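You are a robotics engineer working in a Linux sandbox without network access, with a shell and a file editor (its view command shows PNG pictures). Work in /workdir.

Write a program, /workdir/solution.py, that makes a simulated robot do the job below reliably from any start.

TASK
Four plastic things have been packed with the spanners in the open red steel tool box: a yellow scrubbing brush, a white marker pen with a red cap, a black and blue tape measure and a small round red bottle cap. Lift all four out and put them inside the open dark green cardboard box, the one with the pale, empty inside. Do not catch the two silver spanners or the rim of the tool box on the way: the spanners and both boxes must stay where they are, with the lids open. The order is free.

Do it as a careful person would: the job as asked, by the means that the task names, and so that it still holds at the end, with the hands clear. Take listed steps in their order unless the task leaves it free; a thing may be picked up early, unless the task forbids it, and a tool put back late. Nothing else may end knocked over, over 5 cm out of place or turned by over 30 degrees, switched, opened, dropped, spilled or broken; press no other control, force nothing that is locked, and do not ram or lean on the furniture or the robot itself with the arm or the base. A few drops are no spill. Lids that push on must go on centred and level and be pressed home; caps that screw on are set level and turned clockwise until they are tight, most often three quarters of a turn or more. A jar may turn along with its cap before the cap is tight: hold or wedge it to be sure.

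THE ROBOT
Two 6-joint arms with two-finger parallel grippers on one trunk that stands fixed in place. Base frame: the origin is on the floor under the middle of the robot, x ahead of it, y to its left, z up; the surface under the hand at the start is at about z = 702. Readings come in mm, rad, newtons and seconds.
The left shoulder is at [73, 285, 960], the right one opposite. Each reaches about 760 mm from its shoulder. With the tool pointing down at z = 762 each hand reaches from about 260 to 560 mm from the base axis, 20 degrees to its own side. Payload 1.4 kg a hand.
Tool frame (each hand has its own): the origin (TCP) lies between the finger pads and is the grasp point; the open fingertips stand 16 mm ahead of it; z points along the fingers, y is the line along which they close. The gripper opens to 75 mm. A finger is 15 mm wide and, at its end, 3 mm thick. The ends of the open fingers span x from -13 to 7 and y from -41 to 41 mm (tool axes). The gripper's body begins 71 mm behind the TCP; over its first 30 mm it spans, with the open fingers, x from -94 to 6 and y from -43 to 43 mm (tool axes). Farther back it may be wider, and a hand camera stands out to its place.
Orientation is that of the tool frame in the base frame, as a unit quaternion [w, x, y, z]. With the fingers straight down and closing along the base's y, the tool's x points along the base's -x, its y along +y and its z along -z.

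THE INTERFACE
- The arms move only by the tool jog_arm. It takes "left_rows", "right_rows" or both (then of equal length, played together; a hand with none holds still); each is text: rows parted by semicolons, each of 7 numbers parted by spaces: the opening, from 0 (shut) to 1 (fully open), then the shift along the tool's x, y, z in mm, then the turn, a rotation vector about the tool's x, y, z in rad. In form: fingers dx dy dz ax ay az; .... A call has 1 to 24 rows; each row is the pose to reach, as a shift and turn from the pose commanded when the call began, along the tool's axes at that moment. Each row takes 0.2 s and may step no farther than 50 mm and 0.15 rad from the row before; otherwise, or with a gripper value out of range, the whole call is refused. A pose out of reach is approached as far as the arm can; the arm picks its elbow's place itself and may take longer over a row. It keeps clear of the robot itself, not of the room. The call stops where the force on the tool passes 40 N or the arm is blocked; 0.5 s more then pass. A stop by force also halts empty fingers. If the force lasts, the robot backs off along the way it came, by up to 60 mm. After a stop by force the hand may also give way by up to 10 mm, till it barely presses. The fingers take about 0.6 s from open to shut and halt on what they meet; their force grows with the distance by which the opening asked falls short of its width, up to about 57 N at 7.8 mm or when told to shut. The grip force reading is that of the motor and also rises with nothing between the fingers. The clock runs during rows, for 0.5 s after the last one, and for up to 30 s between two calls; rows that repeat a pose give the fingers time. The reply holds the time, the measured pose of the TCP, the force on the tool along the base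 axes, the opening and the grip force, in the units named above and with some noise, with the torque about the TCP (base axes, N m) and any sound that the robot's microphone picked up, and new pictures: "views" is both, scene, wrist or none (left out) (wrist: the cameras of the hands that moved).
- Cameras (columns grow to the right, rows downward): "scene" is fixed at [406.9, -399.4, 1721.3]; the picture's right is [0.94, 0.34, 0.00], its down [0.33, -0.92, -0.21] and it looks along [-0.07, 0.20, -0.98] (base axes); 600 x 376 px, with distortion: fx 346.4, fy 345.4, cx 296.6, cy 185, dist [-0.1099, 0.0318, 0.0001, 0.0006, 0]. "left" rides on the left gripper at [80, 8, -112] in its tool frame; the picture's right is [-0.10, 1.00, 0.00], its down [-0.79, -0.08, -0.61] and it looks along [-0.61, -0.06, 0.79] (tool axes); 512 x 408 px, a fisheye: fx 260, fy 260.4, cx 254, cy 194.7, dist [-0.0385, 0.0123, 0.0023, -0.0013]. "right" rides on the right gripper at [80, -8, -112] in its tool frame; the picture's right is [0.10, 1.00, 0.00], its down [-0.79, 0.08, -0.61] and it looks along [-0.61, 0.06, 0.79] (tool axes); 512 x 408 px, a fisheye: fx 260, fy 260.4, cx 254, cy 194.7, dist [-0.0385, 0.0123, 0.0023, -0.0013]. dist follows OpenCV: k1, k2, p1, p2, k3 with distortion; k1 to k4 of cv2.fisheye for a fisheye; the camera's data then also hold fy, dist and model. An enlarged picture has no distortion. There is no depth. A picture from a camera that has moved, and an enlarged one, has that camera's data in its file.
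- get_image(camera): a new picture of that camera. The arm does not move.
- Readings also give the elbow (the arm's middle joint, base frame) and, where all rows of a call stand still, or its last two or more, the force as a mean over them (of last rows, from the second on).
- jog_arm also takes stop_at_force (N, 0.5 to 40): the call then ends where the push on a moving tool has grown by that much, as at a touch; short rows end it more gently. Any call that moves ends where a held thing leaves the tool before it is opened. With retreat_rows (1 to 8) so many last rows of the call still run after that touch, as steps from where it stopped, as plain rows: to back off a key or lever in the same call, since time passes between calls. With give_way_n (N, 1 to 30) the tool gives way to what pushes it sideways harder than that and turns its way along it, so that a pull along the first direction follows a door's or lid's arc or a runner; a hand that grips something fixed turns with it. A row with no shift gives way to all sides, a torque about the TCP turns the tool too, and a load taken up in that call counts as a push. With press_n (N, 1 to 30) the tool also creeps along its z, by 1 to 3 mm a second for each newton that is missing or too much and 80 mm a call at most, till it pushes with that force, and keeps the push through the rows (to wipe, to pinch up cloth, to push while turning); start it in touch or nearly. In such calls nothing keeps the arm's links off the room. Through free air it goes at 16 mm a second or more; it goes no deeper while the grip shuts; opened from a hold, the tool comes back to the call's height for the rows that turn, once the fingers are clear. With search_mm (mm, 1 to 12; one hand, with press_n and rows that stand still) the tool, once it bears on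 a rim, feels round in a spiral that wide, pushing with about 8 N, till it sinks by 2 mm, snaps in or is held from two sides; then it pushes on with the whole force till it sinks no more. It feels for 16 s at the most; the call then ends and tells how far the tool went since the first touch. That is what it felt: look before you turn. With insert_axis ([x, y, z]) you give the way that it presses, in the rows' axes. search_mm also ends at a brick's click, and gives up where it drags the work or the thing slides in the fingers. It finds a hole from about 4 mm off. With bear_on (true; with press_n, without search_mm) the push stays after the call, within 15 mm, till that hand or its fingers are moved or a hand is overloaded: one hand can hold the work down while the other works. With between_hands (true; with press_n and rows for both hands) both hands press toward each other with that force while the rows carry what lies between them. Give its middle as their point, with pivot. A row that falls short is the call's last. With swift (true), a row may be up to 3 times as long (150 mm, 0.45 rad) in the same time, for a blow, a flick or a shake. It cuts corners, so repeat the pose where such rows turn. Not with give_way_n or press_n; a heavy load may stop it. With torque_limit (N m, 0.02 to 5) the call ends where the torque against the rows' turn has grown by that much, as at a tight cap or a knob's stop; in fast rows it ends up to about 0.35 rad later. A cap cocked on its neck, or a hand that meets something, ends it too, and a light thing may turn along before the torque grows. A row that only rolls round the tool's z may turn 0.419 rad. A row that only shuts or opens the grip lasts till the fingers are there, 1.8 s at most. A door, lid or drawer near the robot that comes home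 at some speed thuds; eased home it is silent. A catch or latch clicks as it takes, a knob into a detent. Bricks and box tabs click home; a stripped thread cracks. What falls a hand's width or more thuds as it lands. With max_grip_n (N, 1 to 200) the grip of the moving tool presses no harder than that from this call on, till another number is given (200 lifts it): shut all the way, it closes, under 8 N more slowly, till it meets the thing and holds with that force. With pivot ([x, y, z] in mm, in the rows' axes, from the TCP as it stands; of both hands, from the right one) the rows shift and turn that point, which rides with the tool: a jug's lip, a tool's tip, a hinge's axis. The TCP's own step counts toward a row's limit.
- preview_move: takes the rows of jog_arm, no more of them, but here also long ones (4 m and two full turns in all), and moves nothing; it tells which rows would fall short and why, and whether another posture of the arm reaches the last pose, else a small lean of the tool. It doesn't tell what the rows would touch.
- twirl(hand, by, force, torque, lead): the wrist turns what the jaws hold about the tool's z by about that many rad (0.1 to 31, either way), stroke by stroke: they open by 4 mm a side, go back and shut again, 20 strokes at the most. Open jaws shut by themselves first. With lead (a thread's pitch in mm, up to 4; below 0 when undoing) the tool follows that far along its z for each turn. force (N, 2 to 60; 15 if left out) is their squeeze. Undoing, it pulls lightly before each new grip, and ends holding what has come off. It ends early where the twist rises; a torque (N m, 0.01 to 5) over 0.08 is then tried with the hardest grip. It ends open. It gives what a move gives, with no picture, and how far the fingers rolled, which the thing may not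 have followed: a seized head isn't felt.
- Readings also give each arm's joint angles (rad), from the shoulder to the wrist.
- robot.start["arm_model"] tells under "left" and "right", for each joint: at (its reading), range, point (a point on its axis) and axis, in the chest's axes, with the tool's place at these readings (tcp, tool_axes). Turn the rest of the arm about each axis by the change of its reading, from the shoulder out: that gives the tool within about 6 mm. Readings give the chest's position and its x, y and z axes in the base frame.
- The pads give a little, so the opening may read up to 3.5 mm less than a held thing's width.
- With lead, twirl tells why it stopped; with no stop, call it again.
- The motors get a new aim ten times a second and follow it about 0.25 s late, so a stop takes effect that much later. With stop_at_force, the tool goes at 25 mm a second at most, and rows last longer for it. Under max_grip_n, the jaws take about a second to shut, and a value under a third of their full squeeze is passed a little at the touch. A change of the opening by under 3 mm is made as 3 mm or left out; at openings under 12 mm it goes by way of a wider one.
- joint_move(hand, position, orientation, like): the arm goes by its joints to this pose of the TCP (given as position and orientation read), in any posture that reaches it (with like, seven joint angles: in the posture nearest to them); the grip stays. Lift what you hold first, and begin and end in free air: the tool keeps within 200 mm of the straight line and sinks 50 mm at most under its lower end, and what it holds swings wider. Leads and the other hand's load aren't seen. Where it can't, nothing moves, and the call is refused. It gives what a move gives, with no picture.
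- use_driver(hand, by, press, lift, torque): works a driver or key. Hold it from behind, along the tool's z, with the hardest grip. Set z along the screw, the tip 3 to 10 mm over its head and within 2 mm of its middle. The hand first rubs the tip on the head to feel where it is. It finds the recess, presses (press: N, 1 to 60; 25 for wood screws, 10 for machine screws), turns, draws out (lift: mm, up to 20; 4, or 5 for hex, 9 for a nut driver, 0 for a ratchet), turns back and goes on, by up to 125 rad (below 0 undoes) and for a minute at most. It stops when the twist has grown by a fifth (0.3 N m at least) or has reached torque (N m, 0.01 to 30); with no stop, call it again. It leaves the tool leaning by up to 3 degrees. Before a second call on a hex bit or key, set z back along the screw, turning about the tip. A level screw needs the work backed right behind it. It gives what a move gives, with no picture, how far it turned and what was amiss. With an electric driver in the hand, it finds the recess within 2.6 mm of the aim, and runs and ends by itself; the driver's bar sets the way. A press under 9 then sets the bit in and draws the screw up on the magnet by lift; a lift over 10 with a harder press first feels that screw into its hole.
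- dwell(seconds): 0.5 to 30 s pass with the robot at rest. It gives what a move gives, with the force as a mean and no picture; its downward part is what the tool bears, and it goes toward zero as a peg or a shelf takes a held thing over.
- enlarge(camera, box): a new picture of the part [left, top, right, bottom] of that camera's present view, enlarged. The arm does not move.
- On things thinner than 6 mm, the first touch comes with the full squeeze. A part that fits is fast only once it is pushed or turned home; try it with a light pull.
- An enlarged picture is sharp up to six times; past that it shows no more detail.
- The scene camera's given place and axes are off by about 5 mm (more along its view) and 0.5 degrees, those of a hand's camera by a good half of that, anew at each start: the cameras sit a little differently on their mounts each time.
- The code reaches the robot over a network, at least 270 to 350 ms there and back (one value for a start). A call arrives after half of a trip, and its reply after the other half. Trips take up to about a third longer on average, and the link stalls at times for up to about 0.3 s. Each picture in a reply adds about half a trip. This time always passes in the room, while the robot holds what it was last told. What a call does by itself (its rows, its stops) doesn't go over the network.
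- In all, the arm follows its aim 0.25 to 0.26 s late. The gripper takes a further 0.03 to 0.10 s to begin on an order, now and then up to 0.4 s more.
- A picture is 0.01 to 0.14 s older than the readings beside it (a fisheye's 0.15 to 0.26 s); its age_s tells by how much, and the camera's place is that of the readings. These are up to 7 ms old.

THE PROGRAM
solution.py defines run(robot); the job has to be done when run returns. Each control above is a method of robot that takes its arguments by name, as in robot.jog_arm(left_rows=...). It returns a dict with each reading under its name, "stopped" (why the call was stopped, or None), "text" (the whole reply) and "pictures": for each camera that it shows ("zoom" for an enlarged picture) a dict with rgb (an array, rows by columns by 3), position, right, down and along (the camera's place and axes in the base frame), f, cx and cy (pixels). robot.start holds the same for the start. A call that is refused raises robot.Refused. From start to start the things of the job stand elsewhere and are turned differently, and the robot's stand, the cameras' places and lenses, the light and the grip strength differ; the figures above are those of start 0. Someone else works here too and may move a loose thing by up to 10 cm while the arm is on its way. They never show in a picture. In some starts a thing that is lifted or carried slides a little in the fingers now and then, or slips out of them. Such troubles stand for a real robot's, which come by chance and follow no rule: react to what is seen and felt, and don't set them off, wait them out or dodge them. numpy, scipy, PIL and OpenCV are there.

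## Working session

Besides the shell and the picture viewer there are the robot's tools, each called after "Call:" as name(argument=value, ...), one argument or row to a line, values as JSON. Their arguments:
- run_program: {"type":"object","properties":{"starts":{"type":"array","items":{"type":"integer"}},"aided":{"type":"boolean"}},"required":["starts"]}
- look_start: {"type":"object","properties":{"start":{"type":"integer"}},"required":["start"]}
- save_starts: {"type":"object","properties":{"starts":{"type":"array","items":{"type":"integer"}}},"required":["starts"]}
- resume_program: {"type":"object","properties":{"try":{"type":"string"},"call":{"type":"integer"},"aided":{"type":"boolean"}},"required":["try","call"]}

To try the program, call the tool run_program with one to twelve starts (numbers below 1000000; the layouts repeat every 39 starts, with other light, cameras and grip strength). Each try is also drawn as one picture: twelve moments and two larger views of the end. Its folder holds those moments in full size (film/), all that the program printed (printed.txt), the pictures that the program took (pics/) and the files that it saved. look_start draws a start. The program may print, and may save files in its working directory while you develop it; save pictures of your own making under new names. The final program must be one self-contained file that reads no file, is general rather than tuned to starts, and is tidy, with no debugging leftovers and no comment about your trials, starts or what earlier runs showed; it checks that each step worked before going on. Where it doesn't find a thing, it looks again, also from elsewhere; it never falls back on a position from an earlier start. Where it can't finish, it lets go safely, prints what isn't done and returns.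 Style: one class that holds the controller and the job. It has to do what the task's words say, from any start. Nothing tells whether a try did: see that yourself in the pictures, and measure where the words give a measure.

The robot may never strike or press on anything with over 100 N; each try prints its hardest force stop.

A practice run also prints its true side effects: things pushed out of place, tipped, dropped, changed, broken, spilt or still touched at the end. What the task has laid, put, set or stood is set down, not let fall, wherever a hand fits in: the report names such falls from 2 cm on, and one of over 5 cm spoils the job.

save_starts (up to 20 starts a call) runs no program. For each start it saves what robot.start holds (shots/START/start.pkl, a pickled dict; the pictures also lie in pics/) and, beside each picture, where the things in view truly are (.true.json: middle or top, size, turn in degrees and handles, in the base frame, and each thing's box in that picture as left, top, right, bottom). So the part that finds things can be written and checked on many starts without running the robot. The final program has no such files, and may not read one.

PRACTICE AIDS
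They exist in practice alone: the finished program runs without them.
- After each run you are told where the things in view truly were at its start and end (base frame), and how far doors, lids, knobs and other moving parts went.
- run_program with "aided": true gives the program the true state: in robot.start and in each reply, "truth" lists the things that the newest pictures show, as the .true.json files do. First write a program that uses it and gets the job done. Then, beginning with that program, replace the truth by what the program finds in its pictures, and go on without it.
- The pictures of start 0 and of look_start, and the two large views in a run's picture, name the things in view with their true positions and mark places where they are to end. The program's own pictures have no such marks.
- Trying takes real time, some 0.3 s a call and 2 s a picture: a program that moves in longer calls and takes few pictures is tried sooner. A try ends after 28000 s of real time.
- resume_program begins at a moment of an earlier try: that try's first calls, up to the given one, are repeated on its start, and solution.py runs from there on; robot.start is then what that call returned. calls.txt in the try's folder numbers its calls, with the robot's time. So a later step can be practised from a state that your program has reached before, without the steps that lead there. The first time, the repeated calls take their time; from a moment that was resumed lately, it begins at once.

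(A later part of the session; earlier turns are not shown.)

```bash
cd /workdir && sed -n 260,400p src/a_geom.py
```

```text
def hand_solids(tool, opening):
    """What the hand hides from its own camera."""
    solids = [solid(tool, (-94, -66, -200), (7, 66, -58))]
    for side, (z0, z1, back, thick) in product((-1, 1), (
            (4, 16, -14, 5), (-8, 4, -23, 8), (-20, -8, -34, 12), (-32, -20, -50, 16), (-45, -32, -70, 21),
            (-60, -45, -94, 27))):
        y = sorted((side * (opening / 2 - 1), side * (opening / 2 + thick)))
        solids.append(solid(tool, (back, y[0], z0), (7, y[1], z1)))
    return solids


def loop(a, b, count=16):
    angle = np.arange(count) * 2 * np.pi / count
    return np.c_[a * np.cos(angle), b * np.sin(angle)]


def prism(outline, axis, *levels):
    """The outline repeated at these levels along the axis."""
    return np.vstack([np.insert(np.asarray(outline, float), axis, level, 1) for level in levels])


def rim(*corners):
    return beads(0, *[(x, y, 0) for x, y in corners + corners[:1]], gap=15)[:-1, :2]


def hold(point, axis, width, rolls=(0,), cost=0.0, skews=(0,), flat=True):
    """Where the pads go, along which line they close, and by how much the tool may be rolled or skewed off it."""
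    return Record(point=np.array([point], float), axis=np.array(axis, float), width=width, rolls=rolls, cost=cost,
                  skews=skews, flat=flat)


def spanner(length, head):
    x = length / 2 - head / 2
    return Record(parts=[(1, prism(rim((-x, -5), (x, -5), (x, 5), (-x, 5)), 2, 2, 5)),
                         (0.4, prism(loop(head * 0.35, head * 0.35, 8) - [x + head * 0.15, 0], 2, 0, 7)),
                         (0.6, prism(loop(head / 2, head / 2, 8) + [x, 0], 2, 0, 7))],
                  clues=('white',), rests=[shift()], blocks=[(0,), (1,), (2,)])


BRUSH_BLOCK = rim((-81, -17), (-75, -23), (45, -31.5), (58, -26), (78, -8), (81.5, 0), (78, 8), (58, 26), (45, 31.5),
                  (-75, 23), (-81, 17))
BRUSH_HANDLE = loop(13, 9.5, 8) + [0, 74]
BRUSH_UNDERSIDE = prism([(-76, -21), (-76, 21), (62, 29), (62, -29)], 2, 23)
TAPE_SIDE = rim((-35, 0), (35, 0), (36, 30), (31, 48), (24, 61), (13, 65), (0, 66), (-13, 64), (-24, 56), (-32, 44),
                (-36, 28))
TAPE_CLIP = np.array([(-11, 15, 16), (-11, 15, 62), (11, 15, 62), (11, 15, 16)], float)
LYING = [turn(0, 90 * DEG), turn(0, -90 * DEG)]

# parts: convex pieces, each with a tone for each clue; blocks: which parts share a collision block;
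# rests: ways to lie still, upright first; topple: the weight of a fit in another of them; force: the squeeze;
# leans: by how much the hand may lean sideways as it lets go; leeway: the gap credited to the thing as it is
# set down, as it slips past what it brushes
SHAPES = {
    'tape measure': Record(
        clues=('dark',), parts=[(1, prism(TAPE_SIDE, 1, -15, 15)), (0, TAPE_CLIP), (0, TAPE_CLIP * [-1, -1, 1])],
        blocks=[(0,)], rests=[shift()] + LYING, topple=0.85, force=45, weight=1.5, leans=(), leeway=4,
        holds=[hold((x, 0, 45), (0, 1, 0), 32, (-8, 0, 8), abs(x) / 25, (-24, -12, 0, 12, 24)) for x in (-13, 0, 13)]
        + [hold((0, 0, 33), (0, 0, 1), 66, cost=1), hold((-1, 0, 34), (1, 0, 0), 68, (-8, 0, 8), 9)]),
    'marker pen': Record(
        clues=('white', 'red'),
        parts=[((1, 0), prism(loop(8.4, 8.4, 8), 0, *np.linspace(-60, 18, 6))),
               ((0, 1), prism(loop(9.2, 9.2, 8), 0, *np.linspace(20, 67.5, 4))),
               ((0, 1), prism(loop(7.5, 7.5, 8), 0, -67.5, -61))],
        blocks=[(0, 1, 2)], rests=[shift()], force=30, weight=0.2, leans=(-26, -13, 13, 26), leeway=3,
        holds=[hold((x, 0, 0), (0, 1, 0), 16.5, (-12, -6, 0, 6, 12), abs(x) / 30, (-12, 0, 12), False)
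               for x in (-45, -25, -3, 35)]),
    'bottle cap': Record(
        clues=('red',), parts=[(1, prism(loop(20, 20), 2, -11, 11))],
        blocks=[(0,)], rests=[shift(), LYING[0]], topple=0.7, force=18, weight=0.1, leans=(-20, -10, 10, 20), leeway=5,
        holds=[hold((0, 0, 0), (np.cos(a), np.sin(a), 0), 40, (-8, 0, 8)) for a in np.arange(12) * 15 * DEG]
        + [hold((0, 0, 0), (0, 0, 1), 22)]),
    'brush': Record(
        clues=('yellow',),
        parts=[(0, prism(BRUSH_BLOCK * 0.9, 2, 0, 12)), (1, prism(BRUSH_BLOCK, 2, 24, 35)),
               (1, prism(BRUSH_HANDLE, 0, *np.linspace(-52, 35, 5))),
               (1, np.vstack([prism(loop(9, 12, 6) - [63, 0], 2, 36, 68), prism(BRUSH_HANDLE, 0, -52)])),
               (1, np.vstack([prism(loop(9, 12, 6) + [50, 0], 2, 36, 64), prism(BRUSH_HANDLE, 0, 35)])),
               (0, BRUSH_UNDERSIDE)],
        blocks=[(0, 1), (2,), (3,), (4,)],
        rests=[shift()] + [turn(0, side * 100 * DEG) @ turn(2, side * 4 * DEG) for side in (1, -1)],
        topple=1.0, force=50, weight=1.0, leans=(), leeway=1,
        holds=[hold((3, 0, 73), (0, 1, 0), 26, (-45, -33, -22, -11, 0, 11, 22, 33, 45), 0, (-10, 0, 10), False),
               hold((0, 0, 74), (0, 0, 1), 20, (-30, -15, 0, 15, 30), 1, flat=False)]
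        + [hold((-3, y, 19), (0, 0, 1), 37, (-30, -20, -10, 0, 10, 20, 30), 1) for y in (-18, 18)]),
    'long spanner': spanner(174, 30),
    'short spanner': spanner(141, 23),
    'bottle': Record(
        clues=('ruddy', 'dark'),
        parts=[((0.5, 0), prism(loop(36, 36), 2, 0, 100)),
               ((1, 0), np.vstack([prism(loop(36, 36), 2, 100, 135), prism(loop(18, 18), 2, 172)])),
               ((0, 2), prism(loop(19, 19), 2, 174, 194))], blocks=[(0, 1, 2)]),
}
TO_MOVE = ('marker pen', 'tape measure', 'bottle cap', 'brush')     # the tall brush would bar the way if it came sooner
SPANNERS = ('long spanner', 'short spanner')
TO_FIND = ('brush', 'tape measure', 'marker pen', 'bottle cap') + SPANNERS
ROUND, LONG = ('bottle cap', 'bottle'), ('marker pen', 'brush')


def corners_of(name):
    return np.vstack([points for _, points in SHAPES[name].parts])


def balls_of(name, T):
    points = apply(T, corners_of(name))
    return np.c_[points, np.ones(len(points))]


def filling_of(name):
    """Balls on and inside the thing, so that it can't straddle another unnoticed."""
    points = np.vstack([part + np.array(inward) * (part.mean(0) - part) for _, part in SHAPES[name].parts
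                        for inward in (0, (0, 1, 0), (0.5, 0, 0.5), (0.2, 0.5, 0))])
    points = np.unique(points.round(), axis=0)
    return np.c_[points, np.ones(len(points))]


def thing_solids(name, T, tag=None):
    shape = SHAPES[name]
    clouds = [np.vstack([shape.parts[i][1] for i in block]) for block in shape.blocks]
    return [solid(T, c.min(0), c.max(0), tag=tag or name, round_=name in ROUND) for c in clouds]


def level_of(name, T):
    return apply(T, corners_of(name))[..., 2].min(-1)


def set_down(name, T, level):
    """The poses T, raised or lowered until the thing rests on that level."""
    return shift(z=level - level_of(name, T)) @ T


def settled(name, T):
    """The pose in which the thing comes to rest if it is let go at T."""
    rest = max(SHAPES[name].rests, key=lambda rest: rest[2] @ T[2])
    return set_down(name, planar(*T[:2, 3], yaw_of(T) - yaw_of(rest)) @ rest, level_of(name, T))


def attitude_of(T):
    """The way a thing lies, apart from its place and heading."""
    return inverse(planar(*T[:2, 3], yaw_of(T), T[2, 3])) @ T
```

```bash
cd /workdir && cat src/e_look.py
```

```text
    # ------------------------------------------------------------------------- where the hand truly is

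    def hand_view(self, hand, picture):
        view = view_of(picture, self.balance[hand])
        view.pose = self.tool(hand) @ self.arms[hand].mount
        return view

    def blockers(self, hand, without=(), tool=None):
        """What may stand between this hand's camera and the floor."""
        tool, held = self.tool(hand) if tool is None else tool, self.arms[hand].held
        return (self.surroundings(hand, without)[1:] + hand_solids(tool, self.opening(hand))
                + (thing_solids(held.name, tool @ held.carried) if held and held.name not in without else []))

    def has_sight(self, hand, q, place):
        """Would the hand's camera see enough of the place, at these joint angles, to tell where it is?"""
        chart, tool = self.charts[place], tool_pose(hand, q)
        if place == 'card':
            marks = apply(self.boxes[place], BOXES[place].edges[0, ::3] * [0.96, 0.96, 1])
        else:
            marks = self.floor_points(place, 1)
            marks = marks[np.linalg.norm(marks - tool[:3, 3], axis=1) < 450]
            marks = marks[in_sight(chart.view, marks, chart.blockers)]
        view = Record(pose=tool @ self.arms[hand].mount, lens=self.robot.start['pictures'][hand])
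        return in_sight(view, marks, self.blockers(hand, tool=tool)).sum() >= 40

    def locate(self, hand, picture, place):
        return self.watch_box(hand, picture) if place == 'card' else self.register(hand, picture, self.charts[place])

    def doubt_now(self, hand):
        """The covariance of the arm's error, which grows with the change of posture since the last look."""
        arm = self.arms[hand]
        moved = 0 if arm.seen_at is None else np.linalg.norm((self.read_joints(hand) - arm.seen_at) * LEVER)
        return arm.doubt + np.diag((ARM_DOUBT * (0.03 + min(moved / 1600, 0.25))) ** 2)

    def fit_arm(self, hand, picture, points, uv, prior, doubt):
        """The arm's error that best explains why the points show at uv, and the doubt that is left."""
        arm, view = self.arms[hand], view_of(picture)

        def shown(error):
            view.pose = self.tool(hand, error) @ arm.mount
            return pixels(view, points).ravel()

        error = arm.error
        for _ in range(5):
            now = shown(error)
            slope = np.array([shown(error + step) - now for step in np.diag(ARM_DOUBT / 50)]).T / (ARM_DOUBT / 50)
            miss = uv.ravel() - now
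            weight = min(25 / len(points), 1) / (1 + (miss / max(2 * np.median(np.abs(miss)), 1.5)) ** 2)
            left = inverse((slope.T * weight) @ slope + inverse(doubt))
            error = error + left @ ((slope.T * weight) @ miss + inverse(doubt) @ (prior - error))
        return error, left

    def register(self, hand, picture, chart):
        """Put the arm's error right by matching the ground in the picture with a chart of it. False if it fails."""
        arm, q = self.arms[hand], self.read_joints(hand)
        prior, doubt = arm.error, self.doubt_now(hand)
        for step, size, reach in ((2.5, 8, 20 if arm.seen_at is None else 11), (1.8, 8, 5), (1.25, 10, 3)):
            view = self.hand_view(hand, picture)
            old = sheet_of(chart.view, chart.frame, chart.half, step, chart.blockers)
            new = sheet_of(view, chart.frame, chart.half, step, self.blockers(hand))
            points, seen = matches(old, new, size, reach)
            agree = np.zeros(len(points), bool)
            if len(points) >= 8:
                agree = cv2.findHomography(points[:, :2], seen[:, :2], cv2.RANSAC, 1.3 * step)[1].ravel() > 0
            if agree.sum() < 14:
                arm.error = prior
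                DEBUG('register failed', step, len(points), agree.sum())
                return False
            arm.error, left = self.fit_arm(hand, picture, points[agree], pixels(view, seen[agree]), prior, doubt)
        arm.doubt, arm.seen_at = left, q
        DEBUG('register', agree.sum(), (self.tool(hand) - self.tool(hand, prior))[:3, 3])
        return True

    def watch_box(self, hand, picture):
        """Put the arm's error right by the edges of the green box."""
        arm, q, T = self.arms[hand], self.read_joints(hand), self.boxes['card']
        view, box = self.hand_view(hand, picture), BOXES['card']
        seen, share = trace(view, box.edges, T, self.blockers(hand), (14, 14, 10, 8))
        points = box.edges[0, ::6]
        DEBUG('box', (seen - T)[:3, 3], share)
        if share < 0.7 or np.linalg.norm(apply(seen, points) - apply(T, points), axis=1).max() > 28:
            return False
        points = points[framed(view, pixels(view, apply(seen, points)))]
        arm.error, arm.doubt = self.fit_arm(hand, picture, apply(T, points), pixels(view, apply(seen, points)),
                                            arm.error, self.doubt_now(hand))
        arm.seen_at = q
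        return True

    def watch_things(self, hand, picture, target):
        """Check the plastic things near the target against where they are believed to be."""
        view, place = self.hand_view(hand, picture), self.place_of(self.things[target])
        for name, T in list(self.things.items()):
            if name in TO_MOVE and self.place_of(T) == place:
                seen, agreed = recheck(view, name, T, self.blockers(hand, (name,)), place != 'steel')
                if agreed > (-0.1 if name == target else -0.5) and shift_between(seen, T) < 15:
                    if name == target:      # a close view tells the heading of long things only
                        self.things[name] = seen if name in LONG else shift(*(seen - T)[:3, 3]) @ T
                elif not any(name == other and shift_between(T, pose) < 5 for other, pose in self.alarms):
                    self.alarms.append((name, T))       # if the survey finds it there after all, it is trusted
                    raise RuntimeError(f'the {name} is not where it was')

    def watch_load(self, hand, picture):
        """Find how the load hangs in the fingers now, for it may have slid, tipped or rolled in them."""
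        held, tool, view = self.arms[hand].held, self.tool(hand), self.hand_view(hand, picture)
        backdrop = view.pose @ shift(0, -30, 170) @ turn(0, np.pi)
        sheet = sheet_of(view, backdrop, (130, 170), 2.0, hand_solids(tool, self.opening(hand)))
        shape, pivot = SHAPES[held.name], shift(*held.hold.point[0])
        score, spread = scorer(sheet, shape), np.array([3, 3, 4 * DEG, 2 * DEG, 5 * DEG])

        def carried(p):
            x, z, pitch, yaw, roll = p.T
            rolled = held.carried @ pivot @ turn(0, roll) @ inverse(pivot)
            return shift(x, 0, z) @ turn(1, pitch) @ turn(2, yaw) @ rolled

        def likelihood(p):
            return score(tool @ carried(p)) - 15 * ((p / spread) ** 2).sum(1)

        best = climb(likelihood, np.zeros(5), spread, 12, 48)[0]
        DEBUG('load', best / [1, 1, DEG, DEG, DEG], judge(sheet, shape, tool @ carried(best))[2])
        if judge(sheet, shape, tool @ carried(best))[2] > 0.75:
            held.carried = carried(best)

    # ------------------------------------------------------------------------------------- mapping the bench

    def view(self, camera):
        return view_of(self.robot.get_image(camera=camera)['pictures'][camera], self.balance[camera])

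    def zoom(self, points):
        """An enlarged view of the scene round these points."""
        scene = view_of(self.robot.start['pictures']['scene'])
        uv, size = pixels(scene, points), np.array(scene.rgb.shape[1::-1])
        uv = uv[(uv > -99).all(1)]
        box = np.r_[np.clip(uv.min(0), 0, size - 40), np.clip(uv.max(0) + 1, 40, size)]
        reply = self.robot.enlarge(camera='scene', box=[int(v) for v in box])
        return view_of(reply['pictures']['zoom'], self.balance['scene'])

    def robot_solids(self):
        return TRUNK + [s for hand in HANDS for s in arm_solids(hand, self.joints(hand))]

    def footprints(self):
        return np.vstack([apply(T, oblong(*BOXES[name].half, 0))[:, :2] for name, T in self.boxes.items()])

    def box_masks(self):
        """The boxes with all that is in them, and a margin: what shows there does not lie on the bench."""
        masks = []
        for name, T in self.boxes.items():
            x, y = BOXES[name].half
            masks += BOXES[name].solids(T) + [solid(T, (-x, -y, BENCH), (x, y, CARD_RIM))]
        return [Record(**{**vars(s), 'pad': 5}) for s in masks]

    def place_of(self, T):
        for name, box in self.boxes.items():
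            if (np.abs((inverse(box) @ T)[:2, 3]) < BOXES[name].half).all():
                return name
        return 'bench'

    def set_out(self):
        """Find the tool box, whose lid stands high, before the arms move."""
        scene = view_of(self.robot.start['pictures']['scene'], self.balance['scene'])
        sheets = [bench_sheet(self.hand_view(hand, self.robot.start['pictures'][hand]), self.blockers(hand))
                  for hand in HANDS]
        for T in box_guesses(BOXES['steel'], bench_sheet(scene, self.robot_solids()), *sheets):
            self.boxes.setdefault('steel', T)

    def map_box(self, name, scene):
        """Fit the box where it was last seen, or else search the whole bench for it."""
        box, old = BOXES[name], self.boxes.get(name)
        others = [s for other, T in self.boxes.items() if other != name for s in BOXES[other].solids(T)]
        guesses = box_guesses(box, bench_sheet(scene, self.robot_solids()))
        for guess in chain([old] * (name in self.charts), guesses):
            T, view = guess, self.zoom(apply(guess, box.frame))
            for spread in (12, 5):
                blockers = self.robot_solids() + others + box.solids(T @ shift(z=-3))
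                T, share = trace(view, box.edges, T, blockers, (spread, spread, 0, spread))
            DEBUG('map', name, guess is not old, T[:2, 3], yaw_of(T) / DEG, share)
            if share > 0.72 and (guess is not old or np.abs(apply(T, box.frame) - apply(old, box.frame)).max() < 8):
                break
        else:
            raise RuntimeError(f'the {name} box is not to be seen')
        if guess is not old:
            for thing, pose in self.things.items():
                if self.place_of(pose) == name:
                    self.things[thing] = T @ inverse(old) @ pose
        self.boxes[name] = T
        self.charts[name] = Record(view=view, frame=T @ shift(z=FLOOR), half=box.half, suspect=None)

    def map_bench(self, scene):
        """Chart the bench round the boxes. A stray thing can only be where it has changed, or out of sight."""
        low, high = self.footprints().min(0) - 170, self.footprints().max(0) + 170
        frame, half = shift(*(low + high) / 2, BENCH), (high - low) / 2
        blockers = self.surroundings(None)[1:] + self.box_masks()
        before, now = (sheet_of(view, frame, half, 4.0, blockers) for view in (self.first_scene, scene))
        change = now.seen * (blur(np.abs(np.log((now.rgb + 10) / (before.rgb + 10))).max(-1), 1) > 0.2)
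        self.charts['bench'] = Record(view=self.zoom(apply(frame, oblong(*half, 0))), frame=frame, half=half,
                                      suspect=np.maximum(cv2.dilate(change, np.ones((21, 21))), 1 - now.seen))

    def find_bottles(self, scene):
        """Whatever could be a tall red bottle beside the boxes; the arms keep off it."""
        tool_box = solid(self.boxes['steel'], (-210, -140, BENCH), (210, 170, 810))
        for _ in range(3):
            sheet = bench_sheet(scene, self.robot_solids() + self.surroundings(None)[1:] + [tool_box], 800.0)
            patches = cv2.erode(np.float32(clue(sheet, 'ruddy') > 0.5), np.ones((5, 5)))
            clue(sheet, 'dark')[cv2.dilate(patches, np.ones((29, 29))) == 0] = 0      # its dark cap is close to red
            T, area = best_fit(sheet, 'bottle', shift(z=BENCH))
            if area < 1500:
                break
            DEBUG('bottle', T[:2, 3], area)
            self.bottles.append(T)

    def seek(self, place, view, blockers):
        """Hunt in this view of a place for the things that are missing."""
        chart, blockers = self.charts[place], blockers + self.box_masks() * (place == 'bench')
        for name in TO_FIND:
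            if name not in self.things and (name in TO_MOVE or place == 'steel'):
                frame = chart.frame @ shift(z=np.ptp(corners_of(name)[:, 2]) / 2)
                known = [s for other, T in self.things.items() for s in thing_solids(other, T)]
                step = 1.0 if place in BOXES else 2.0
                sheet = sheet_of(view, frame, chart.half, step, blockers + known, place != 'steel')
                if chart.suspect is not None:
                    sheet.seen *= cv2.resize(chart.suspect, sheet.seen.shape[::-1])
                T = hunt(sheet, name, chart.frame[2, 3], self.odds.get(name, 0.55))
                if T is not None and self.place_of(T) == place:
                    self.things[name] = T
                    DEBUG('found', name, place, T[:3, 3], yaw_of(T) / DEG, T[2, 2])

    def missing(self):
        return [name for name in TO_MOVE if name not in self.things]

    def survey(self):
        """Park the arms and find out where everything is now."""
        for hand in HANDS:
            self.park(hand)
        scene = self.view('scene')
        for name in ('card', 'steel'):
            self.map_box(name, scene)
        if self.first_scene is None:
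            self.first_scene = scene
            self.find_bottles(scene)
        self.charts.pop('bench', None)
        if any(self.place_of(T) == 'bench' for T in self.things.values()):
            self.map_bench(scene)
        doubtful = {}
        for name, T in list(self.things.items()):
            place, blockers = self.place_of(T), self.robot_solids() + self.surroundings(None, (name,))[1:]
            self.things[name], agreed = recheck(self.charts[place].view, name, T, blockers, place != 'steel')
            if agreed < (0.6 if name in TO_MOVE else 0.4) or shift_between(self.things[name], T) > 6:
                doubtful[name] = self.things.pop(name), agreed
        fixtures = self.robot_solids() + self.surroundings(None, TO_FIND)[1:]
        for place in ('steel', 'card'):
            self.seek(place, self.charts[place].view, fixtures)
        for name, (T, agreed) in doubtful.items():
            if agreed > 0.15:
                self.things.setdefault(name, T)
        if self.missing() and scene is not self.first_scene:
            if 'bench' not in self.charts:
                self.map_bench(scene)
            self.seek('bench', self.charts['bench'].view, fixtures)
        for chart in self.charts.values():
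            chart.blockers = self.robot_solids() + self.surroundings(None)[1:]
        for place in self.charts:
            self.look_round(place)

    def floor_points(self, place, height=10):
        chart = self.charts[place]
        return apply(chart.frame, grid(*[np.arange(20 - h, h - 19, 15) for h in chart.half], (height,)).T)

    def look_round(self, place):
        """Look for missing things with a hand's camera, in the parts of a place that the scene camera can't see."""
        chart, points = self.charts[place], self.floor_points(place)
        if place == 'bench':
            points = points[[self.place_of(shift(*point)) == place for point in points]]
        points = points[~in_sight(chart.view, points, chart.blockers)]
        for _ in range(3):
            if not self.missing() or len(points) < 3:
                return
            hand, q, share = max(((hand, *self.viewpoint(hand, points)) for hand in HANDS), key=lambda v: v[2])
            if not share:
                return
            self.get_bearings(hand)
            self.park(other_than(hand))
            self.go(hand, q, look=True)
            picture = self.reading['pictures'][hand]
            if self.locate(hand, picture, place):
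                view = self.hand_view(hand, picture)
                self.seek(place, view, self.blockers(hand, TO_FIND))
                points = points[~in_sight(view, points, self.blockers(hand))]

    def fit_camera(self, hand):
        """Find how the camera sits on the hand, from the outline of the open fingers."""
        arm, view = self.arms[hand], self.view(hand)
        view.pose = arm.mount
        fingers, share = trace(view, FINGER_EDGES, shift(), [], (6, 6, 6, 0.3))
        DEBUG('fingers', fingers[:3, 3], share)
        arm.fitted = share > 0.6 and np.abs(fingers[:3, 3]).max() < 18
        if arm.fitted:
            arm.mount = inverse(fingers) @ arm.mount

    def get_bearings(self, hand):
        """Before an arm first works close to things, learn its error from a roomy look into the tool box."""
        chart, points = self.charts['steel'], self.floor_points('steel')
        if not self.arms[hand].fitted and self.opening(hand) > FULL_OPENING - 1:
            self.fit_camera(hand)
        for _ in range(3):
            if self.arms[hand].seen_at is not None:
                return
            self.park(other_than(hand))
            q = self.viewpoint(hand, points[in_sight(chart.view, points, chart.blockers)])[0]
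            if q is not None:
                self.go(hand, q, look=True)
                self.register(hand, self.reading['pictures'][hand], chart)
        if self.arms[hand].seen_at is None:
            raise RuntimeError(f'the {hand} hand does not see where it is')
```

```bash
cd /workdir && cat src/b_see.py
```

```text
# ------------------------------------------------------------------------------------------------- pictures

DAYLIGHT = np.array([0.03, 0, -0.06])       # the tint of bench and floor for which the clues are laid out


def balance_of(picture):
    """Gains that take a camera's colour cast off, told from the greyish surfaces that fill most of its picture."""
    rgb = np.float32(picture['rgb'][::3, ::3]).reshape(-1, 3)
    rgb = rgb[(rgb.min(1) > 30) & (rgb.max(1) < 250)]
    tints, usual = np.log(rgb / rgb[:, 1:2]), np.zeros(3)
    for reach in (0.45, 0.15):
        usual = np.median(np.vstack([usual, tints[np.abs(tints - usual).max(1) < reach]]), axis=0)
    return np.float32(np.exp(DAYLIGHT - usual))


def view_of(picture, balance=1):
    pose = shift(*picture['position'])
    pose[:3, :3] = Rotation.from_matrix(np.transpose([picture[k] for k in ('right', 'down', 'along')])).as_matrix()
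    return Record(rgb=np.float32(picture['rgb']) * balance, pose=pose, lens=picture)


def pixels(view, points):
    """Where the points show in the picture; those that the lens can't see come out far off it."""
    x, y, z = np.moveaxis((points - view.pose[:3, 3]) @ view.pose[:3, :3], -1, 0)
    lens, k = view.lens, view.lens.get('dist')
    radius = np.hypot(x, y) + 1e-9
    angle = np.arctan2(radius, z)
    if lens.get('model') == 'fisheye':
        scale = angle * np.polyval([*k[::-1], 1], angle ** 2) / radius
        u, v = x * scale, y * scale
    else:
        u, v = x / np.maximum(z, 1), y / np.maximum(z, 1)
        if k is not None:
            r2 = u * u + v * v
            scale = np.polyval([k[4], k[1], k[0], 1], r2) + 2 * k[2] * v + 2 * k[3] * u
            u, v = u * scale + k[3] * r2, v * scale + k[2] * r2
    uv = np.stack([lens['cx'] + lens['f'] * u, lens['cy'] + lens.get('fy', lens['f']) * v], -1)
    return np.where(angle[..., None] < 1.03, uv, -99).astype(np.float32)


def framed(view, uv, margin=2):
    return ((uv > margin) & (uv < np.array(view.lens['rgb'].shape[1::-1]) - 1 - margin)).all(-1)


def lookup(image, uv):
    return cv2.remap(image, np.asarray(uv, np.float32), None, cv2.INTER_LINEAR)


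def blur(image, sigma):
    return cv2.GaussianBlur(image, (0, 0), sigma)


def hidden(eye, points, solids, margin=0.0):
    """Which of the points lie behind or in a solid, seen from the eye."""
    rays = (points - eye).reshape(-1, 3).T.astype(np.float32)
    result = np.zeros(rays.shape[1], bool)
    for s in solids:
        start, half = apply(s.frame, [eye]).T.astype(np.float32), np.float32(s.half + s.pad + margin)[:, None]
        if (np.abs(start) < half).all():
            continue
        rate = 1 / (s.frame[:3, :3].astype(np.float32) @ rays + 1e-6)
        a, b = (-half - start) * rate, (half - start) * rate
        result |= np.maximum(np.minimum(a, b).max(0), 0) < np.minimum(np.maximum(a, b).min(0), 1)
    return result.reshape(points.shape[:-1])


def in_sight(view, points, solids):
    return framed(view, pixels(view, points)) & ~hidden(view.pose[:3, 3], points, solids)


def climb(score, guesses, spread, rounds=12, count=96):
    """Random search from the guesses with shrinking steps: the best parameters and their score."""
    guesses = np.atleast_2d(np.array(guesses, float))
    values = score(guesses)
    for i in range(rounds):
        best = np.argsort(-values)[:max(12 - i, 3)]
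        trials = guesses[np.resize(best, count)] + RANDOM.normal(size=(count, len(spread))) * spread * 0.75 ** i
        guesses, values = np.vstack([guesses[best], trials]), np.r_[values[best], score(trials)]
    return guesses[values.argmax()], values.max()


def sheet_of(view, frame, half, step, blockers=(), pale=False):
    """The picture as it falls on the plane z = 0 of the frame, and which of it is in plain sight.
    pale: the ground there is bench or cardboard rather than red paint."""
    x, y = np.meshgrid(np.arange(-half[0], half[0], step), np.arange(-half[1], half[1], step))
    points = apply(frame, np.stack([x, y, 0 * x], -1))
    eye, uv = view.pose[:3, 3], pixels(view, points)
    shrink = step * view.lens['f'] / np.linalg.norm(eye - frame[:3, 3])
    seen = framed(view, uv) & (lookup(view.rgb, uv).max(-1) > 3)
    covered = np.float32(hidden(eye, points[::2, ::2], blockers, 1.5))
    seen &= cv2.resize(covered, x.shape[::-1]) < 0.3
    return Record(rgb=lookup(blur(view.rgb, max(0.4 * shrink, 0.5)), uv), seen=np.float32(seen), points=points,
                  frame=frame, half=np.array(half), step=step, eye=apply(inverse(frame), [eye])[0], clues={},
                  pale=pale, light=np.log(np.percentile(view.rgb[::4, ::4, 0], 90) + 4))


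def onto(sheet, poses, points):
    """Where the points of a model fall on the sheet, as columns and rows."""
    p = apply(inverse(sheet.frame) @ poses, points) - sheet.eye
    return (sheet.eye[:2] + p[..., :2] * sheet.eye[2] / np.maximum(-p[..., 2:], 12) + sheet.half) / sheet.step


# ----------------------------------------------------------------------- clues: what each pixel looks like

def local_mean(sheet, image, reach):
    return blur(image * sheet.seen, reach / sheet.step) / (blur(sheet.seen, reach / sheet.step) + 1e-4)


def clue(sheet, kind):
    """From -1 to 1 for each pixel of the sheet: does it look like this kind of surface? 0 where it is hidden."""
    def usual(image, percent):
        return np.percentile(image[sheet.seen >= sheet.seen.max()][::7], percent)

    if kind not in sheet.clues:
        r, g, b = np.moveaxis(np.log(sheet.rgb + 4), -1, 0)
        if kind == 'ruddy' or kind == 'red' and sheet.pale:
            value = (r - g - 0.27) * 6
        elif kind == 'relief':
            value = (g - local_mean(sheet, g, 2.5 * sheet.step + 2)) * 8
        elif kind == 'crease':
            value = (blur(g, 0.6) - blur(g, 1.6)) * 25
        elif kind == 'plain':
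            grain = np.abs(g - local_mean(sheet, g, 1.2 * sheet.step))
            value = np.minimum(1 - local_mean(sheet, np.minimum(grain / (usual(grain, 50) + 1e-4), 3), 4),
                               np.minimum((0.3 - np.abs(r - b)) * 8, (g - usual(g, 50) + 0.8) * 3))
        elif kind == 'yellow':
            value = (g - b - 0.6 * (r - g) - 0.3) * 6
        elif kind == 'white':
            value = np.minimum(np.minimum(0.36 - r + g, 0.4 - g + b) * 6, (g - usual(r, 50) + 0.4) * 5)
            if sheet.pale:
                warmth = blur(r - b, 1)
                value = np.minimum(value, 15 * (usual(warmth, 40) - warmth) + 3 * (g - local_mean(sheet, g, 15)) - 0.6)
        elif kind == 'dark':
            gloom = usual(r, 70) - r
            if sheet.pale:      # shadows there are warmer than black plastic
                gloom = sheet.light - r - 0.52 - 4 * np.clip(r - b - usual(r - b, 40), -0.07, 0.1)
            grey = 0.38 - r + g + 0.8 * (b - g) + 0.45 * np.clip(gloom - 0.7, 0, 1)
            value = np.maximum(np.minimum(grey * 6, (gloom - 0.35) * 5), (b - r - 0.15) * 5)
        else:       # red plastic is a cooler and brighter red than the paint of the tool box
            tint, pink = 0.6 * (r - g) + b - g, 0.12 * (r - g) + b - g
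            glow = np.clip(r - local_mean(sheet, r, 30), -0.3, 0.6)
            value = 18 * (tint - max(usual(tint, 80), 0.2)) - 1.7 + 2.2 * glow + 9 * np.maximum(glow - 0.25, 0)
            highlight = np.minimum(30 * (pink - usual(pink, 75) - 0.045), 10 * glow - 1)
            value = np.minimum(np.maximum(value, highlight), (r - g - 0.27) * 6)
        sheet.clues[kind] = np.float32(np.clip(value, -1, 1)) * sheet.seen
    return sheet.clues[kind]


# -------------------------------------------------------------------------------- fitting models to a sheet

def paint(shape, spots, corner, size):
    """The model's tones on a canvas. A part with four corners is a face that shows from one side only."""
    canvas = np.zeros((size[1], size[0], len(shape.clues)), np.float32)
    spots, first = np.int32((spots - corner) * 16), 0
    for tone, points in shape.parts:
        spot, first = spots[first:first + len(points)], first + len(points)
        if len(spot) > 4 or cv2.contourArea(spot, True) > 0:
            cv2.fillConvexPoly(canvas, cv2.convexHull(spot), tone, shift=4)
    return canvas


def scorer(sheet, shape):
    """A function that tells for each pose how well the model's tones agree with the clues (in square mm)."""
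    clues = np.dstack([clue(sheet, kind) for kind in shape.clues])
    corners, size = np.vstack([points for _, points in shape.parts]), np.array(sheet.seen.shape[::-1])

    def score(poses):
        spots = onto(sheet, poses, corners)
        low, high = np.clip(spots.min(1), 0, size - 1).astype(int), np.clip(spots.max(1) + 2, 1, size).astype(int)
        return sheet.step ** 2 * np.array([np.vdot(paint(shape, s, a, b - a), clues[a[1]:b[1], a[0]:b[0]])
                                           for s, a, b in zip(spots, low, high)])
    return score


def search(sheet, shape, rest, yaw_step, cell, reach):
    """Poses (x, y, yaw in the sheet's frame) worth trying for the model, which stands at rest in that frame."""
    clues = np.dstack([clue(sheet, kind) for kind in shape.clues])
    corners = np.vstack([points for _, points in shape.parts])
    n, pad = int(cell / sheet.step / 2), int(reach / sheet.step)
    padded = np.pad(clues, ((pad, pad + 2 * n), (pad, pad + 2 * n), (0, 0)))
    found = []
    for row, column in product(*[range(n, size + n - 1, 2 * n) for size in sheet.seen.shape]):
        window = padded[row - n:row + n + 2 * pad, column - n:column + n + 2 * pad]
        if (window > 0).sum() < 10:
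            continue
        middle = np.array([column, row])
        for yaw in np.arange(0, 360, yaw_step) * DEG:
            T = sheet.frame @ planar(*(middle * sheet.step - sheet.half), yaw) @ rest
            spots = onto(sheet, T, corners)
            low = np.clip(spots.min(0) - middle, -pad, pad - 2).astype(int) + pad
            high = np.clip(spots.max(0) - middle + 2, 1 - pad, pad).astype(int) + pad
            canvas = paint(shape, spots, middle - pad + low, high - low)
            part = window[low[1]:high[1] + 2 * n, low[0]:high[0] + 2 * n]
            _, value, _, at = cv2.minMaxLoc(cv2.matchTemplate(part, canvas, cv2.TM_CCORR))
            found.append((value, *((middle - n + at) * sheet.step - sheet.half), yaw))
    return np.array(sorted(found, reverse=True)[:600]).reshape(-1, 4)[:, 1:]


def slide(sheet, shape, T, spread, guesses=((0, 0, 0),), rest=np.eye(4), rounds=10):
    """The best fitting pose that a level shift and turn of T gives, and its score."""
    score = scorer(sheet, shape)
    size = np.abs(np.vstack([points for _, points in shape.parts])[:, :2]).max()
    level = planar(*T[:2, 3], yaw_of(sheet.frame), T[2, 3])

    def poses(p):
        return level @ planar(*p.T) @ inverse(level) @ T @ rest

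    best, value = climb(lambda p: score(poses(p)), guesses, spread * np.array([1, 1, 1.3 / size]), rounds, 48)
    return poses(best), value


def face(T, tone, back, x, y):
    """A flat face that looks along the z of T, and its other side."""
    corners = apply(T, [(x[0], y[0], 0), (x[1], y[0], 0), (x[1], y[1], 0), (x[0], y[1], 0)])
    return [(tone, corners)] + ([(back, corners[::-1])] if back else [])


def block(T, low, high):
    return apply(T, grid(*zip(low, high)).T)


def judge(sheet, shape, T):
    """Which share of the model is in sight, and how well its worst clue and all its clues agree there (-1 to 1)."""
    spots = onto(sheet, T, np.vstack([points for _, points in shape.parts]))
    low = np.clip(spots.min(0), -1000, 1000)
    whole = np.abs(paint(shape, spots, low, np.clip(spots.max(0) - low + 2, 1, 1000).astype(int))).sum((0, 1))
    canvas = paint(shape, spots, 0, sheet.seen.shape[::-1])
    shown = (np.abs(canvas) * sheet.seen[..., None]).sum((0, 1))
    agreed = np.array([np.vdot(canvas[..., i], clue(sheet, kind)) for i, kind in enumerate(shape.clues)])
    return shown.sum() / (whole.sum() + 1), (agreed / (shown + 1)).min(), agreed.sum() / (shown.sum() + 1)


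def coarser(sheet, factor, kinds):
    def shrink(a):
        return cv2.resize(a, None, fx=1 / factor, fy=1 / factor, interpolation=cv2.INTER_AREA)
    return Record(**{**vars(sheet), 'step': sheet.step * factor, 'seen': shrink(sheet.seen),
                     'half': sheet.half - sheet.step * (factor - 1) / 2,
                     'clues': {kind: shrink(clue(sheet, kind)) for kind in kinds}})


def best_fit(sheet, name, rest):
    """The pose at which the thing, lying as at rest, fits the sheet best, and its score."""
    shape, upright = SHAPES[name], name in ROUND and rest[2, 2] > 0.9
    rough = coarser(sheet, max(int(3.5 / sheet.step), 1), shape.clues)
    rest = shift(z=-sheet.frame[2, 3]) @ rest
    guesses = search(rough, shape, rest, 360 if upright else 15, max(sheet.eye[2] / 4, 70), 150)[:40]
    return slide(sheet, shape, slide(sheet, shape, sheet.frame, 3, guesses, rest)[0], 2) if len(guesses) else (None, 0)


def hunt(sheet, name, level, odds):
    """Where the thing lies on that level; None if it doesn't show. odds: how likely it is to have toppled."""
    shape, found = SHAPES[name], [(0, 0, None)]
    length, *others = np.ptp(corners_of(name), axis=0)
    around = shift(*np.array([[0.5, -0.5, 0, 0], [0, 0, 0.6, -0.6]]) * [[length], [max(others)]])
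    for i, rest in enumerate(shape.rests):
        T, value = best_fit(sheet, name, set_down(name, rest, level))
        if value > 0:
            shown, worst, agreed = judge(sheet, shape, T)
            plan = planar(*T[:2, 3], yaw_of(T))
            beside = scorer(sheet, shape)(plan @ around @ inverse(plan) @ T)
            if worst > 0.3 and shown * agreed > 0.33 and beside.max() < 0.7 * value:
                found.append((value * (odds * shape.topple if i else 1), i, T))
    return max(found)[2]


def recheck(view, name, T, blockers, pale):
    """The thing's pose T as the view bears it out or puts it right, and how well they agree (1 if it is hidden)."""
    shape, corners = SHAPES[name], apply(T, corners_of(name))
    middle = (corners.min(0) + corners.max(0)) / 2
    sheet = sheet_of(view, shift(*middle), np.ptp(corners[:, :2], axis=0) / 2 + 60, 1.0, blockers, pale)
    shown, _, before = judge(sheet, shape, T)
    if shown < 0.45 or sheet.eye[2] < 30:
        return T, 1.0
    fitted = slide(sheet, shape, T, 3)[0]
    agreed = judge(sheet, shape, fitted)[2]
    DEBUG('recheck', name, shown, before, agreed, (fitted - T)[:2, 3])
    if agreed > max(before + 0.12, 0.45):
        return fitted, agreed
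    return T, -1.0 if agreed > before + 0.3 else max(agreed, before)     # far better, yet poor: it lies farther off


def shell(half, rim, thick, inner, floor, outer):
    """An open box as seen from above: its inner walls, its floor and those outer walls that face the eye."""
    (x, y), (dx, dy) = half, thick
    return (face(shift(z=rim), inner, None, (-x, x), (-y, y))
            + face(shift(z=FLOOR), floor, None, (dx - x, x - dx), (dy - y, y - dy))
            + [part for i, (a, b) in enumerate(((x, y), (y, x)) * 2) for part in
               face(turn(2, i * np.pi / 2) @ shift(y=-b) @ turn(0, np.pi / 2), outer, None, (-a, a), (BENCH, rim))])


def strip(tone, T, low, high):
    return [(tone, block(T, low, high))]


# ------------------------------------------------------------------------------- matching a view to the map

def matches(old, new, size, reach):
    """Points of the ground on the old sheet, and where the same pattern lies on the new one."""
    def pattern(sheet):
        red = np.log(sheet.rgb[..., 0] + 10)
        return np.clip(local_mean(sheet, red, 0.7 * sheet.step) - local_mean(sheet, red, 4 * sheet.step),
                       -0.15, 0.15) * sheet.seen
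    a, b = pattern(old), np.pad(pattern(new), reach)
    usable = cv2.blur(old.seen * new.seen, (2 * size + 1,) * 2, borderType=cv2.BORDER_CONSTANT) > 0.6
    usable[:size] = usable[-size:] = usable[:, :size] = usable[:, -size:] = False
    places, pairs = np.argwhere(usable[::5, ::5]) * 5, []
    for y, x in places[RANDOM.permutation(len(places))[:500]]:
        fit = cv2.matchTemplate(b[y - size:y + size + 2 * reach + 1, x - size:x + size + 2 * reach + 1],
                                a[y - size:y + size + 1, x - size:x + size + 1], cv2.TM_CCOEFF_NORMED)
        _, top, _, (i, j) = cv2.minMaxLoc(fit)
        if top > 0.5 and 0 < i < 2 * reach and 0 < j < 2 * reach:
            before, after = fit[[j, j - 1], [i - 1, i]], fit[[j, j + 1], [i + 1, i]]
            offset = np.array([i, j]) - reach + 0.5 * (after - before) / (2 * top - after - before + 1e-6)
            pairs.append((old.points[y, x], old.points[y, x] + old.frame[:3, :2] @ offset * old.step))
    return np.array(pairs).reshape(-1, 2, 3).transpose(1, 0, 2)


# ---------------------------------------------------------------------------------------------- fitting edges

def edges(*lines, gap=5.0):
    """Points along the lines, each paired with a point a little farther on."""
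    strings = [beads(0, *line, gap=gap)[:, :3] for line in lines]
    return np.stack([np.vstack([s[:-1] for s in strings]), np.vstack([s[1:] for s in strings])])


def oblong(x, y, z):
    return [(-x, -y, z), (x, -y, z), (x, y, z), (-x, y, z), (-x, -y, z)]


def trace(view, model, T, blockers, spread):
    """The pose near T at which the model's edges lie on edges of the picture, and the share that does.
    spread: how far to look along x, y, z and in turn (as a shift at the model's rim)."""
    model = model[:, in_sight(view, apply(T, model.mean(0) * [0.96, 0.96, 1]), blockers)]
    if model.shape[1] < 12:
        return T, 0.0
    shade = blur(np.log(view.rgb + 12), 0.8)
    gy, gx = np.gradient(shade, axis=(0, 1))
    tensor = np.dstack([(a * b).mean(-1) for a, b in ((gx, gx), (gx, gy), (gy, gy))])
    scale = view.lens['f'] / np.linalg.norm(apply(T, model[0]) - view.pose[:3, 3], axis=1).mean()
    spread = np.array(spread) / [1, 1, 1, np.abs(model[..., :2]).max()]
    x, y = np.moveaxis(np.diff(pixels(view, apply(T, model.swapaxes(0, 1))), axis=1)[:, 0], -1, 0)
    across = np.stack([y * y, -2 * x * y, x * x], -1) / (x * x + y * y + 1e-6)[:, None]

    def poses(p):
        return T @ planar(p[..., 0], p[..., 1], p[..., 3], p[..., 2])

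    def strength(p):
        energy = lookup(smooth, pixels(view, apply(poses(p), model.mean(0))))
        crossing = (energy * across).sum(-1)
        lead = np.sqrt(np.maximum(crossing, 0)) - np.sqrt(np.maximum(energy[..., 0] + energy[..., 2] - crossing, 0))
        return lead / (np.abs(lead) + 0.025)

    best = RANDOM.uniform(-1, 1, (400, 4)) * spread
    for width in (0.25, 0.1):
        smooth = blur(tensor, max(width * spread[0] * scale, 1))
        best = climb(lambda p: strength(p).mean(1), best, spread * 1.5 * width, 10)[0]
    return poses(best), (strength(best[None]) > 0.2).mean()


FINGER_LINES = ([(6, 37.5, 16), (6, 40.3, 16), (6, 43.1, 0), (6, 45.5, -12), (6, 53.2, -30), (6, 61.2, -49.5),
                 (6, 61.2, -62.5), (-40, 61.2, -62.5)], [(-37.9, 37.5, -32), (-25.3, 37.5, -12), (-8.6, 37.5, 12)])
FINGER_EDGES = edges(*[np.array(line) * [1, side, 1] for line in FINGER_LINES for side in (-1, 1)], gap=3)
GREEN = (-1.5, 0, 0)

# Each box: tones to find it by, edges to fit it by, and how coarse and how wide the search for it is
BOXES = {
    'steel': Record(
        half=STEEL_HALF, solids=steel_solids, clues=('ruddy', 'relief'), coarse=4, reach=520,
        parts=(shell(STEEL_HALF, STEEL_RIM, (2, 2), (1, -1), (1, 0), (1, -1))
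               + strip((1, -1), STEEL_LID, (-194, -247, 0), (194, -2, 26))
               + strip((-1, 3), shift(), (-185, 122.5, 777), (185, 125.5, 779))),
        edges=edges(oblong(191.5, 120.5, STEEL_RIM), oblong(190, 119, FLOOR + 1), gap=8),
        frame=block(shift(), (-215, -145, BENCH), (215, 145, STEEL_RIM))),
    'card': Record(
        half=CARD_HALF, solids=card_solids, clues=('relief', 'plain', 'crease'), coarse=2, reach=330,
        parts=(shell(CARD_HALF, CARD_RIM, (4, 1.5), (-0.7, 0.1, 0), (0, 0.2, 0), GREEN)
               + [part for low, high in (((-111, -76), (111, -75)), ((-111, 75), (111, 76)),
                                         ((-111, -76), (-109, 76)), ((109, -76), (111, 76)))
                  for part in strip((-0.7, 0, -2), shift(), (*low, CARD_RIM - 1), (*high, CARD_RIM))]
               + face(CARD_LID @ turn(1, np.pi), (0.7, 0.2, 0), GREEN, (-111, 111), (-153, -1))
               + face(CARD_LID @ shift(y=-153) @ turn(0, np.pi / 2), GREEN, (0, 0, 0), (-145, 145), (-64, 0))),
        edges=edges(oblong(110.5, 75.5, CARD_RIM), oblong(105.5, 73, FLOOR + 1),
                    apply(CARD_LID, [(-111, 0, -1.5), (-111, -153, -1.5), (111, -153, -1.5), (111, 0, -1.5)])),
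        frame=block(shift(), (-150, -115, BENCH), (150, 220, CARD_RIM))),
}


def bench_sheet(scene, blockers, level=CARD_RIM):
    """All of the bench that the arms can reach."""
    return sheet_of(scene, shift(560, -80, level), (460, 690), 3.0, blockers)


def box_guesses(box, *sheets):
    """Poses at which the box may stand, the likeliest first. The first sheet places it unless it shows little."""
    frame, found = sheets[0].frame, []
    rest = shift(z=-frame[2, 3])
    guesses = search(coarser(sheets[0], box.coarse, box.clues), box, rest, 8, 230, box.reach)
    while len(guesses) and len(found) < 24:
        near = np.vstack([guesses[0], guesses[0] + RANDOM.normal(size=(200, 3)) * [16, 16, 3 * DEG]])
        poses, votes = zip(*[slide(sheet, box, frame, 5, near, rest, 8) for sheet in sheets])
        found.append((sum(votes), poses[np.argmax([4 * votes[0], *votes[1:]])]))
        outlines = apply(frame @ planar(*guesses.T) @ rest, box.frame)
        guesses = guesses[np.linalg.norm(outlines - outlines[0], axis=-1).max(-1) > 70]
    for _, T in sorted(found, key=lambda pair: -pair[0])[:8]:
        yield T
```

```bash
cd /workdir && ls runs | tail -20 && cat dev/dig.sh && cat dev/rep.py | head -60 && cat dev/t_s2.py && cat dev/drop.py
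```

```text
022_start3931
022_start3932
022_start3933
022_start3935
022_start3936
022_start3938
023_start3900
023_start3901
023_start3905
023_start3910
023_start3911
023_start3920
023_start3922
023_start3924
023_start3925
023_start3931
023_start3934
023_start3937
024_start3920
025_start3924
#!/bin/bash
for r in "$@"; do echo == $r; grep -vE "\] (register|box|map|fingers|straight|recheck|pack|bottle) " runs/$r/debug.txt | grep -v '\] $' | grep -v spanner | cut -c1-140; done
from lib import *
import lib; lib.job(); from lib import *
import copy
def at(L,i):
    """Job as it stood just before call i+1 (after all that was computed from call i), with the readings of call i"""
    J=Job(Record(start=L[0][2]));vars(J).update(copy.deepcopy(L[min(i+1,len(L)-1)][3]))
    J.reading=[r for n,k,r,t in L[:i+1] if 'right_position' in r][-1]
    for h in HANDS:
        if L[i][3] and L[i][3]['arms'][h].held and not J.arms[h].held: J.arms[h].held=L[i][3]['arms'][h].held
    return J
def pic(L,i):
    J=at(L,i);c,p=list(L[i][2]['pictures'].items())[-1]
    return J,c,(J.hand_view(c,p) if c in HANDS else view_of(p))
def overlay(L,i,sc=1):
    J,c,v=pic(L,i);cl=[apply(T,corners_of(k)) for k,T in J.things.items()]+[apply(T,BOXES[k].edges[0,::2]) for k,T in J.boxes.items()]
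    if c in HANDS and J.arms[c].held: cl.append(apply(J.tool(c)@J.arms[c].held.carried,corners_of(J.arms[c].held.name)))
    return show(v,cl,sc,0.7,i)
if __name__=='__main__':
    L=load(sys.argv[1]);mont([overlay(L,int(i),0.85 if L[int(i)][0]=='enlarge' else 1) for i in sys.argv[2:]],'v/a.png',3)
"""plan from a logged state (the thing is hunted afresh): name RUN:call ..."""
from rep import *
from multiprocessing import Pool
name=sys.argv[1]
def state(a):
    run,i=a.split(':');i=int(i);L=load(run);J=at(L,i);J.things.pop(name,None)
    j=max(k for k in range(i+1) if L[k][0]=='enlarge' and np.abs(pixels(view_of(L[k][2]['pictures']['zoom']),J.boxes['steel'][:3,3]+[0,0,740])-[300,188]).max()<130)
    v=view_of(L[j][2]['pictures']['zoom'],J.balance['scene']);J.odds[name]=1.0
    J.charts['steel']=Record(view=v,frame=J.boxes['steel']@shift(z=FLOOR),half=BOXES['steel'].half,suspect=None)
    J.seek('steel',v,J.robot_solids()+J.surroundings(None,TO_FIND)[1:])
    return J
def one(a):
    J=state(a);T=J.things[name];t=time.time();out=[a]
    packed=[n for n in TO_MOVE if n not in J.left_over()]
    out.append(('packed',packed,'pose',T[:3,3],round(T[2,2],2)))
    out.append([(g.hand[0],round(float(g.cost),1),g.hold.width) for g in J.choice_of_grasps(name,T)][:8])
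    f=lambda o:(len(o),o and (round(float(o[0].grasp.cost),1),round(float(o[0].cost),1)))
    out.append(('floor',f(J.options(name,'card')),'stack',f(J.options(name,'card',stack=True)),'empty',f(J.options(name,'card',packed)),'steel',f(J.options(name,'steel'))))
    if name=='brush': out.append(('rightings',[(w.grasp.hand[0],w.grasp.hold.width,round(float(w.grasp.cost)),round(float(w.cost)),round(np.arccos(w.thing[2,2])/DEG),round(np.arccos(-w.tool[2,2])/DEG)) for w in sorted(J.rightings(name),key=lambda w:w.cost)[:24:4]]))
    for wo in ((),packed):
        w=J.best_shift(name,CLASH,wo);out.append((w and (hasattr(w,'tools'),round(w.cost,1),round(w.after,1),(w.thing-T)[:2,3]),round(time.time()-t,1)))
    return out
if __name__=='__main__':
    with Pool(2) as p:
        for r in p.imap(one,sys.argv[2:]): print(*r,sep='\n   ',flush=True)

# practice only: let one thing fall part way along its first carry, to try the recovery
_put = Job.put
def _dropping(self, hand, thing, path, q):
    held = self.arms[hand].held
    seed = int(self.robot.start['pictures']['scene']['rgb'].sum())
    pick = ('tape measure', 'tape measure', 'brush')[seed % 3]
    if getattr(self, 'dropped', False) or held.name != pick:
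        return _put(self, hand, thing, path, q)
    self.dropped = True
    rng = np.random.default_rng(seed)
    path = resample(path, 3)
    poses = tool_pose(hand, path) @ held.carried
    inside = np.cumprod([self.place_of(T) == 'steel' for T in poses]).sum()
    n = max(int(inside * rng.uniform(0.35, 0.9)), 3)
    self.follow(hand, path[:n], self.room_now(hand))
    DEBUG('DROP', held.name, 'height', level_of(held.name, poses[n]) - FLOOR)
    self.set_grip(hand, 75)
    self.arms[hand].held = None
    raise RuntimeError('dropped on purpose')
Job.put = _dropping
```

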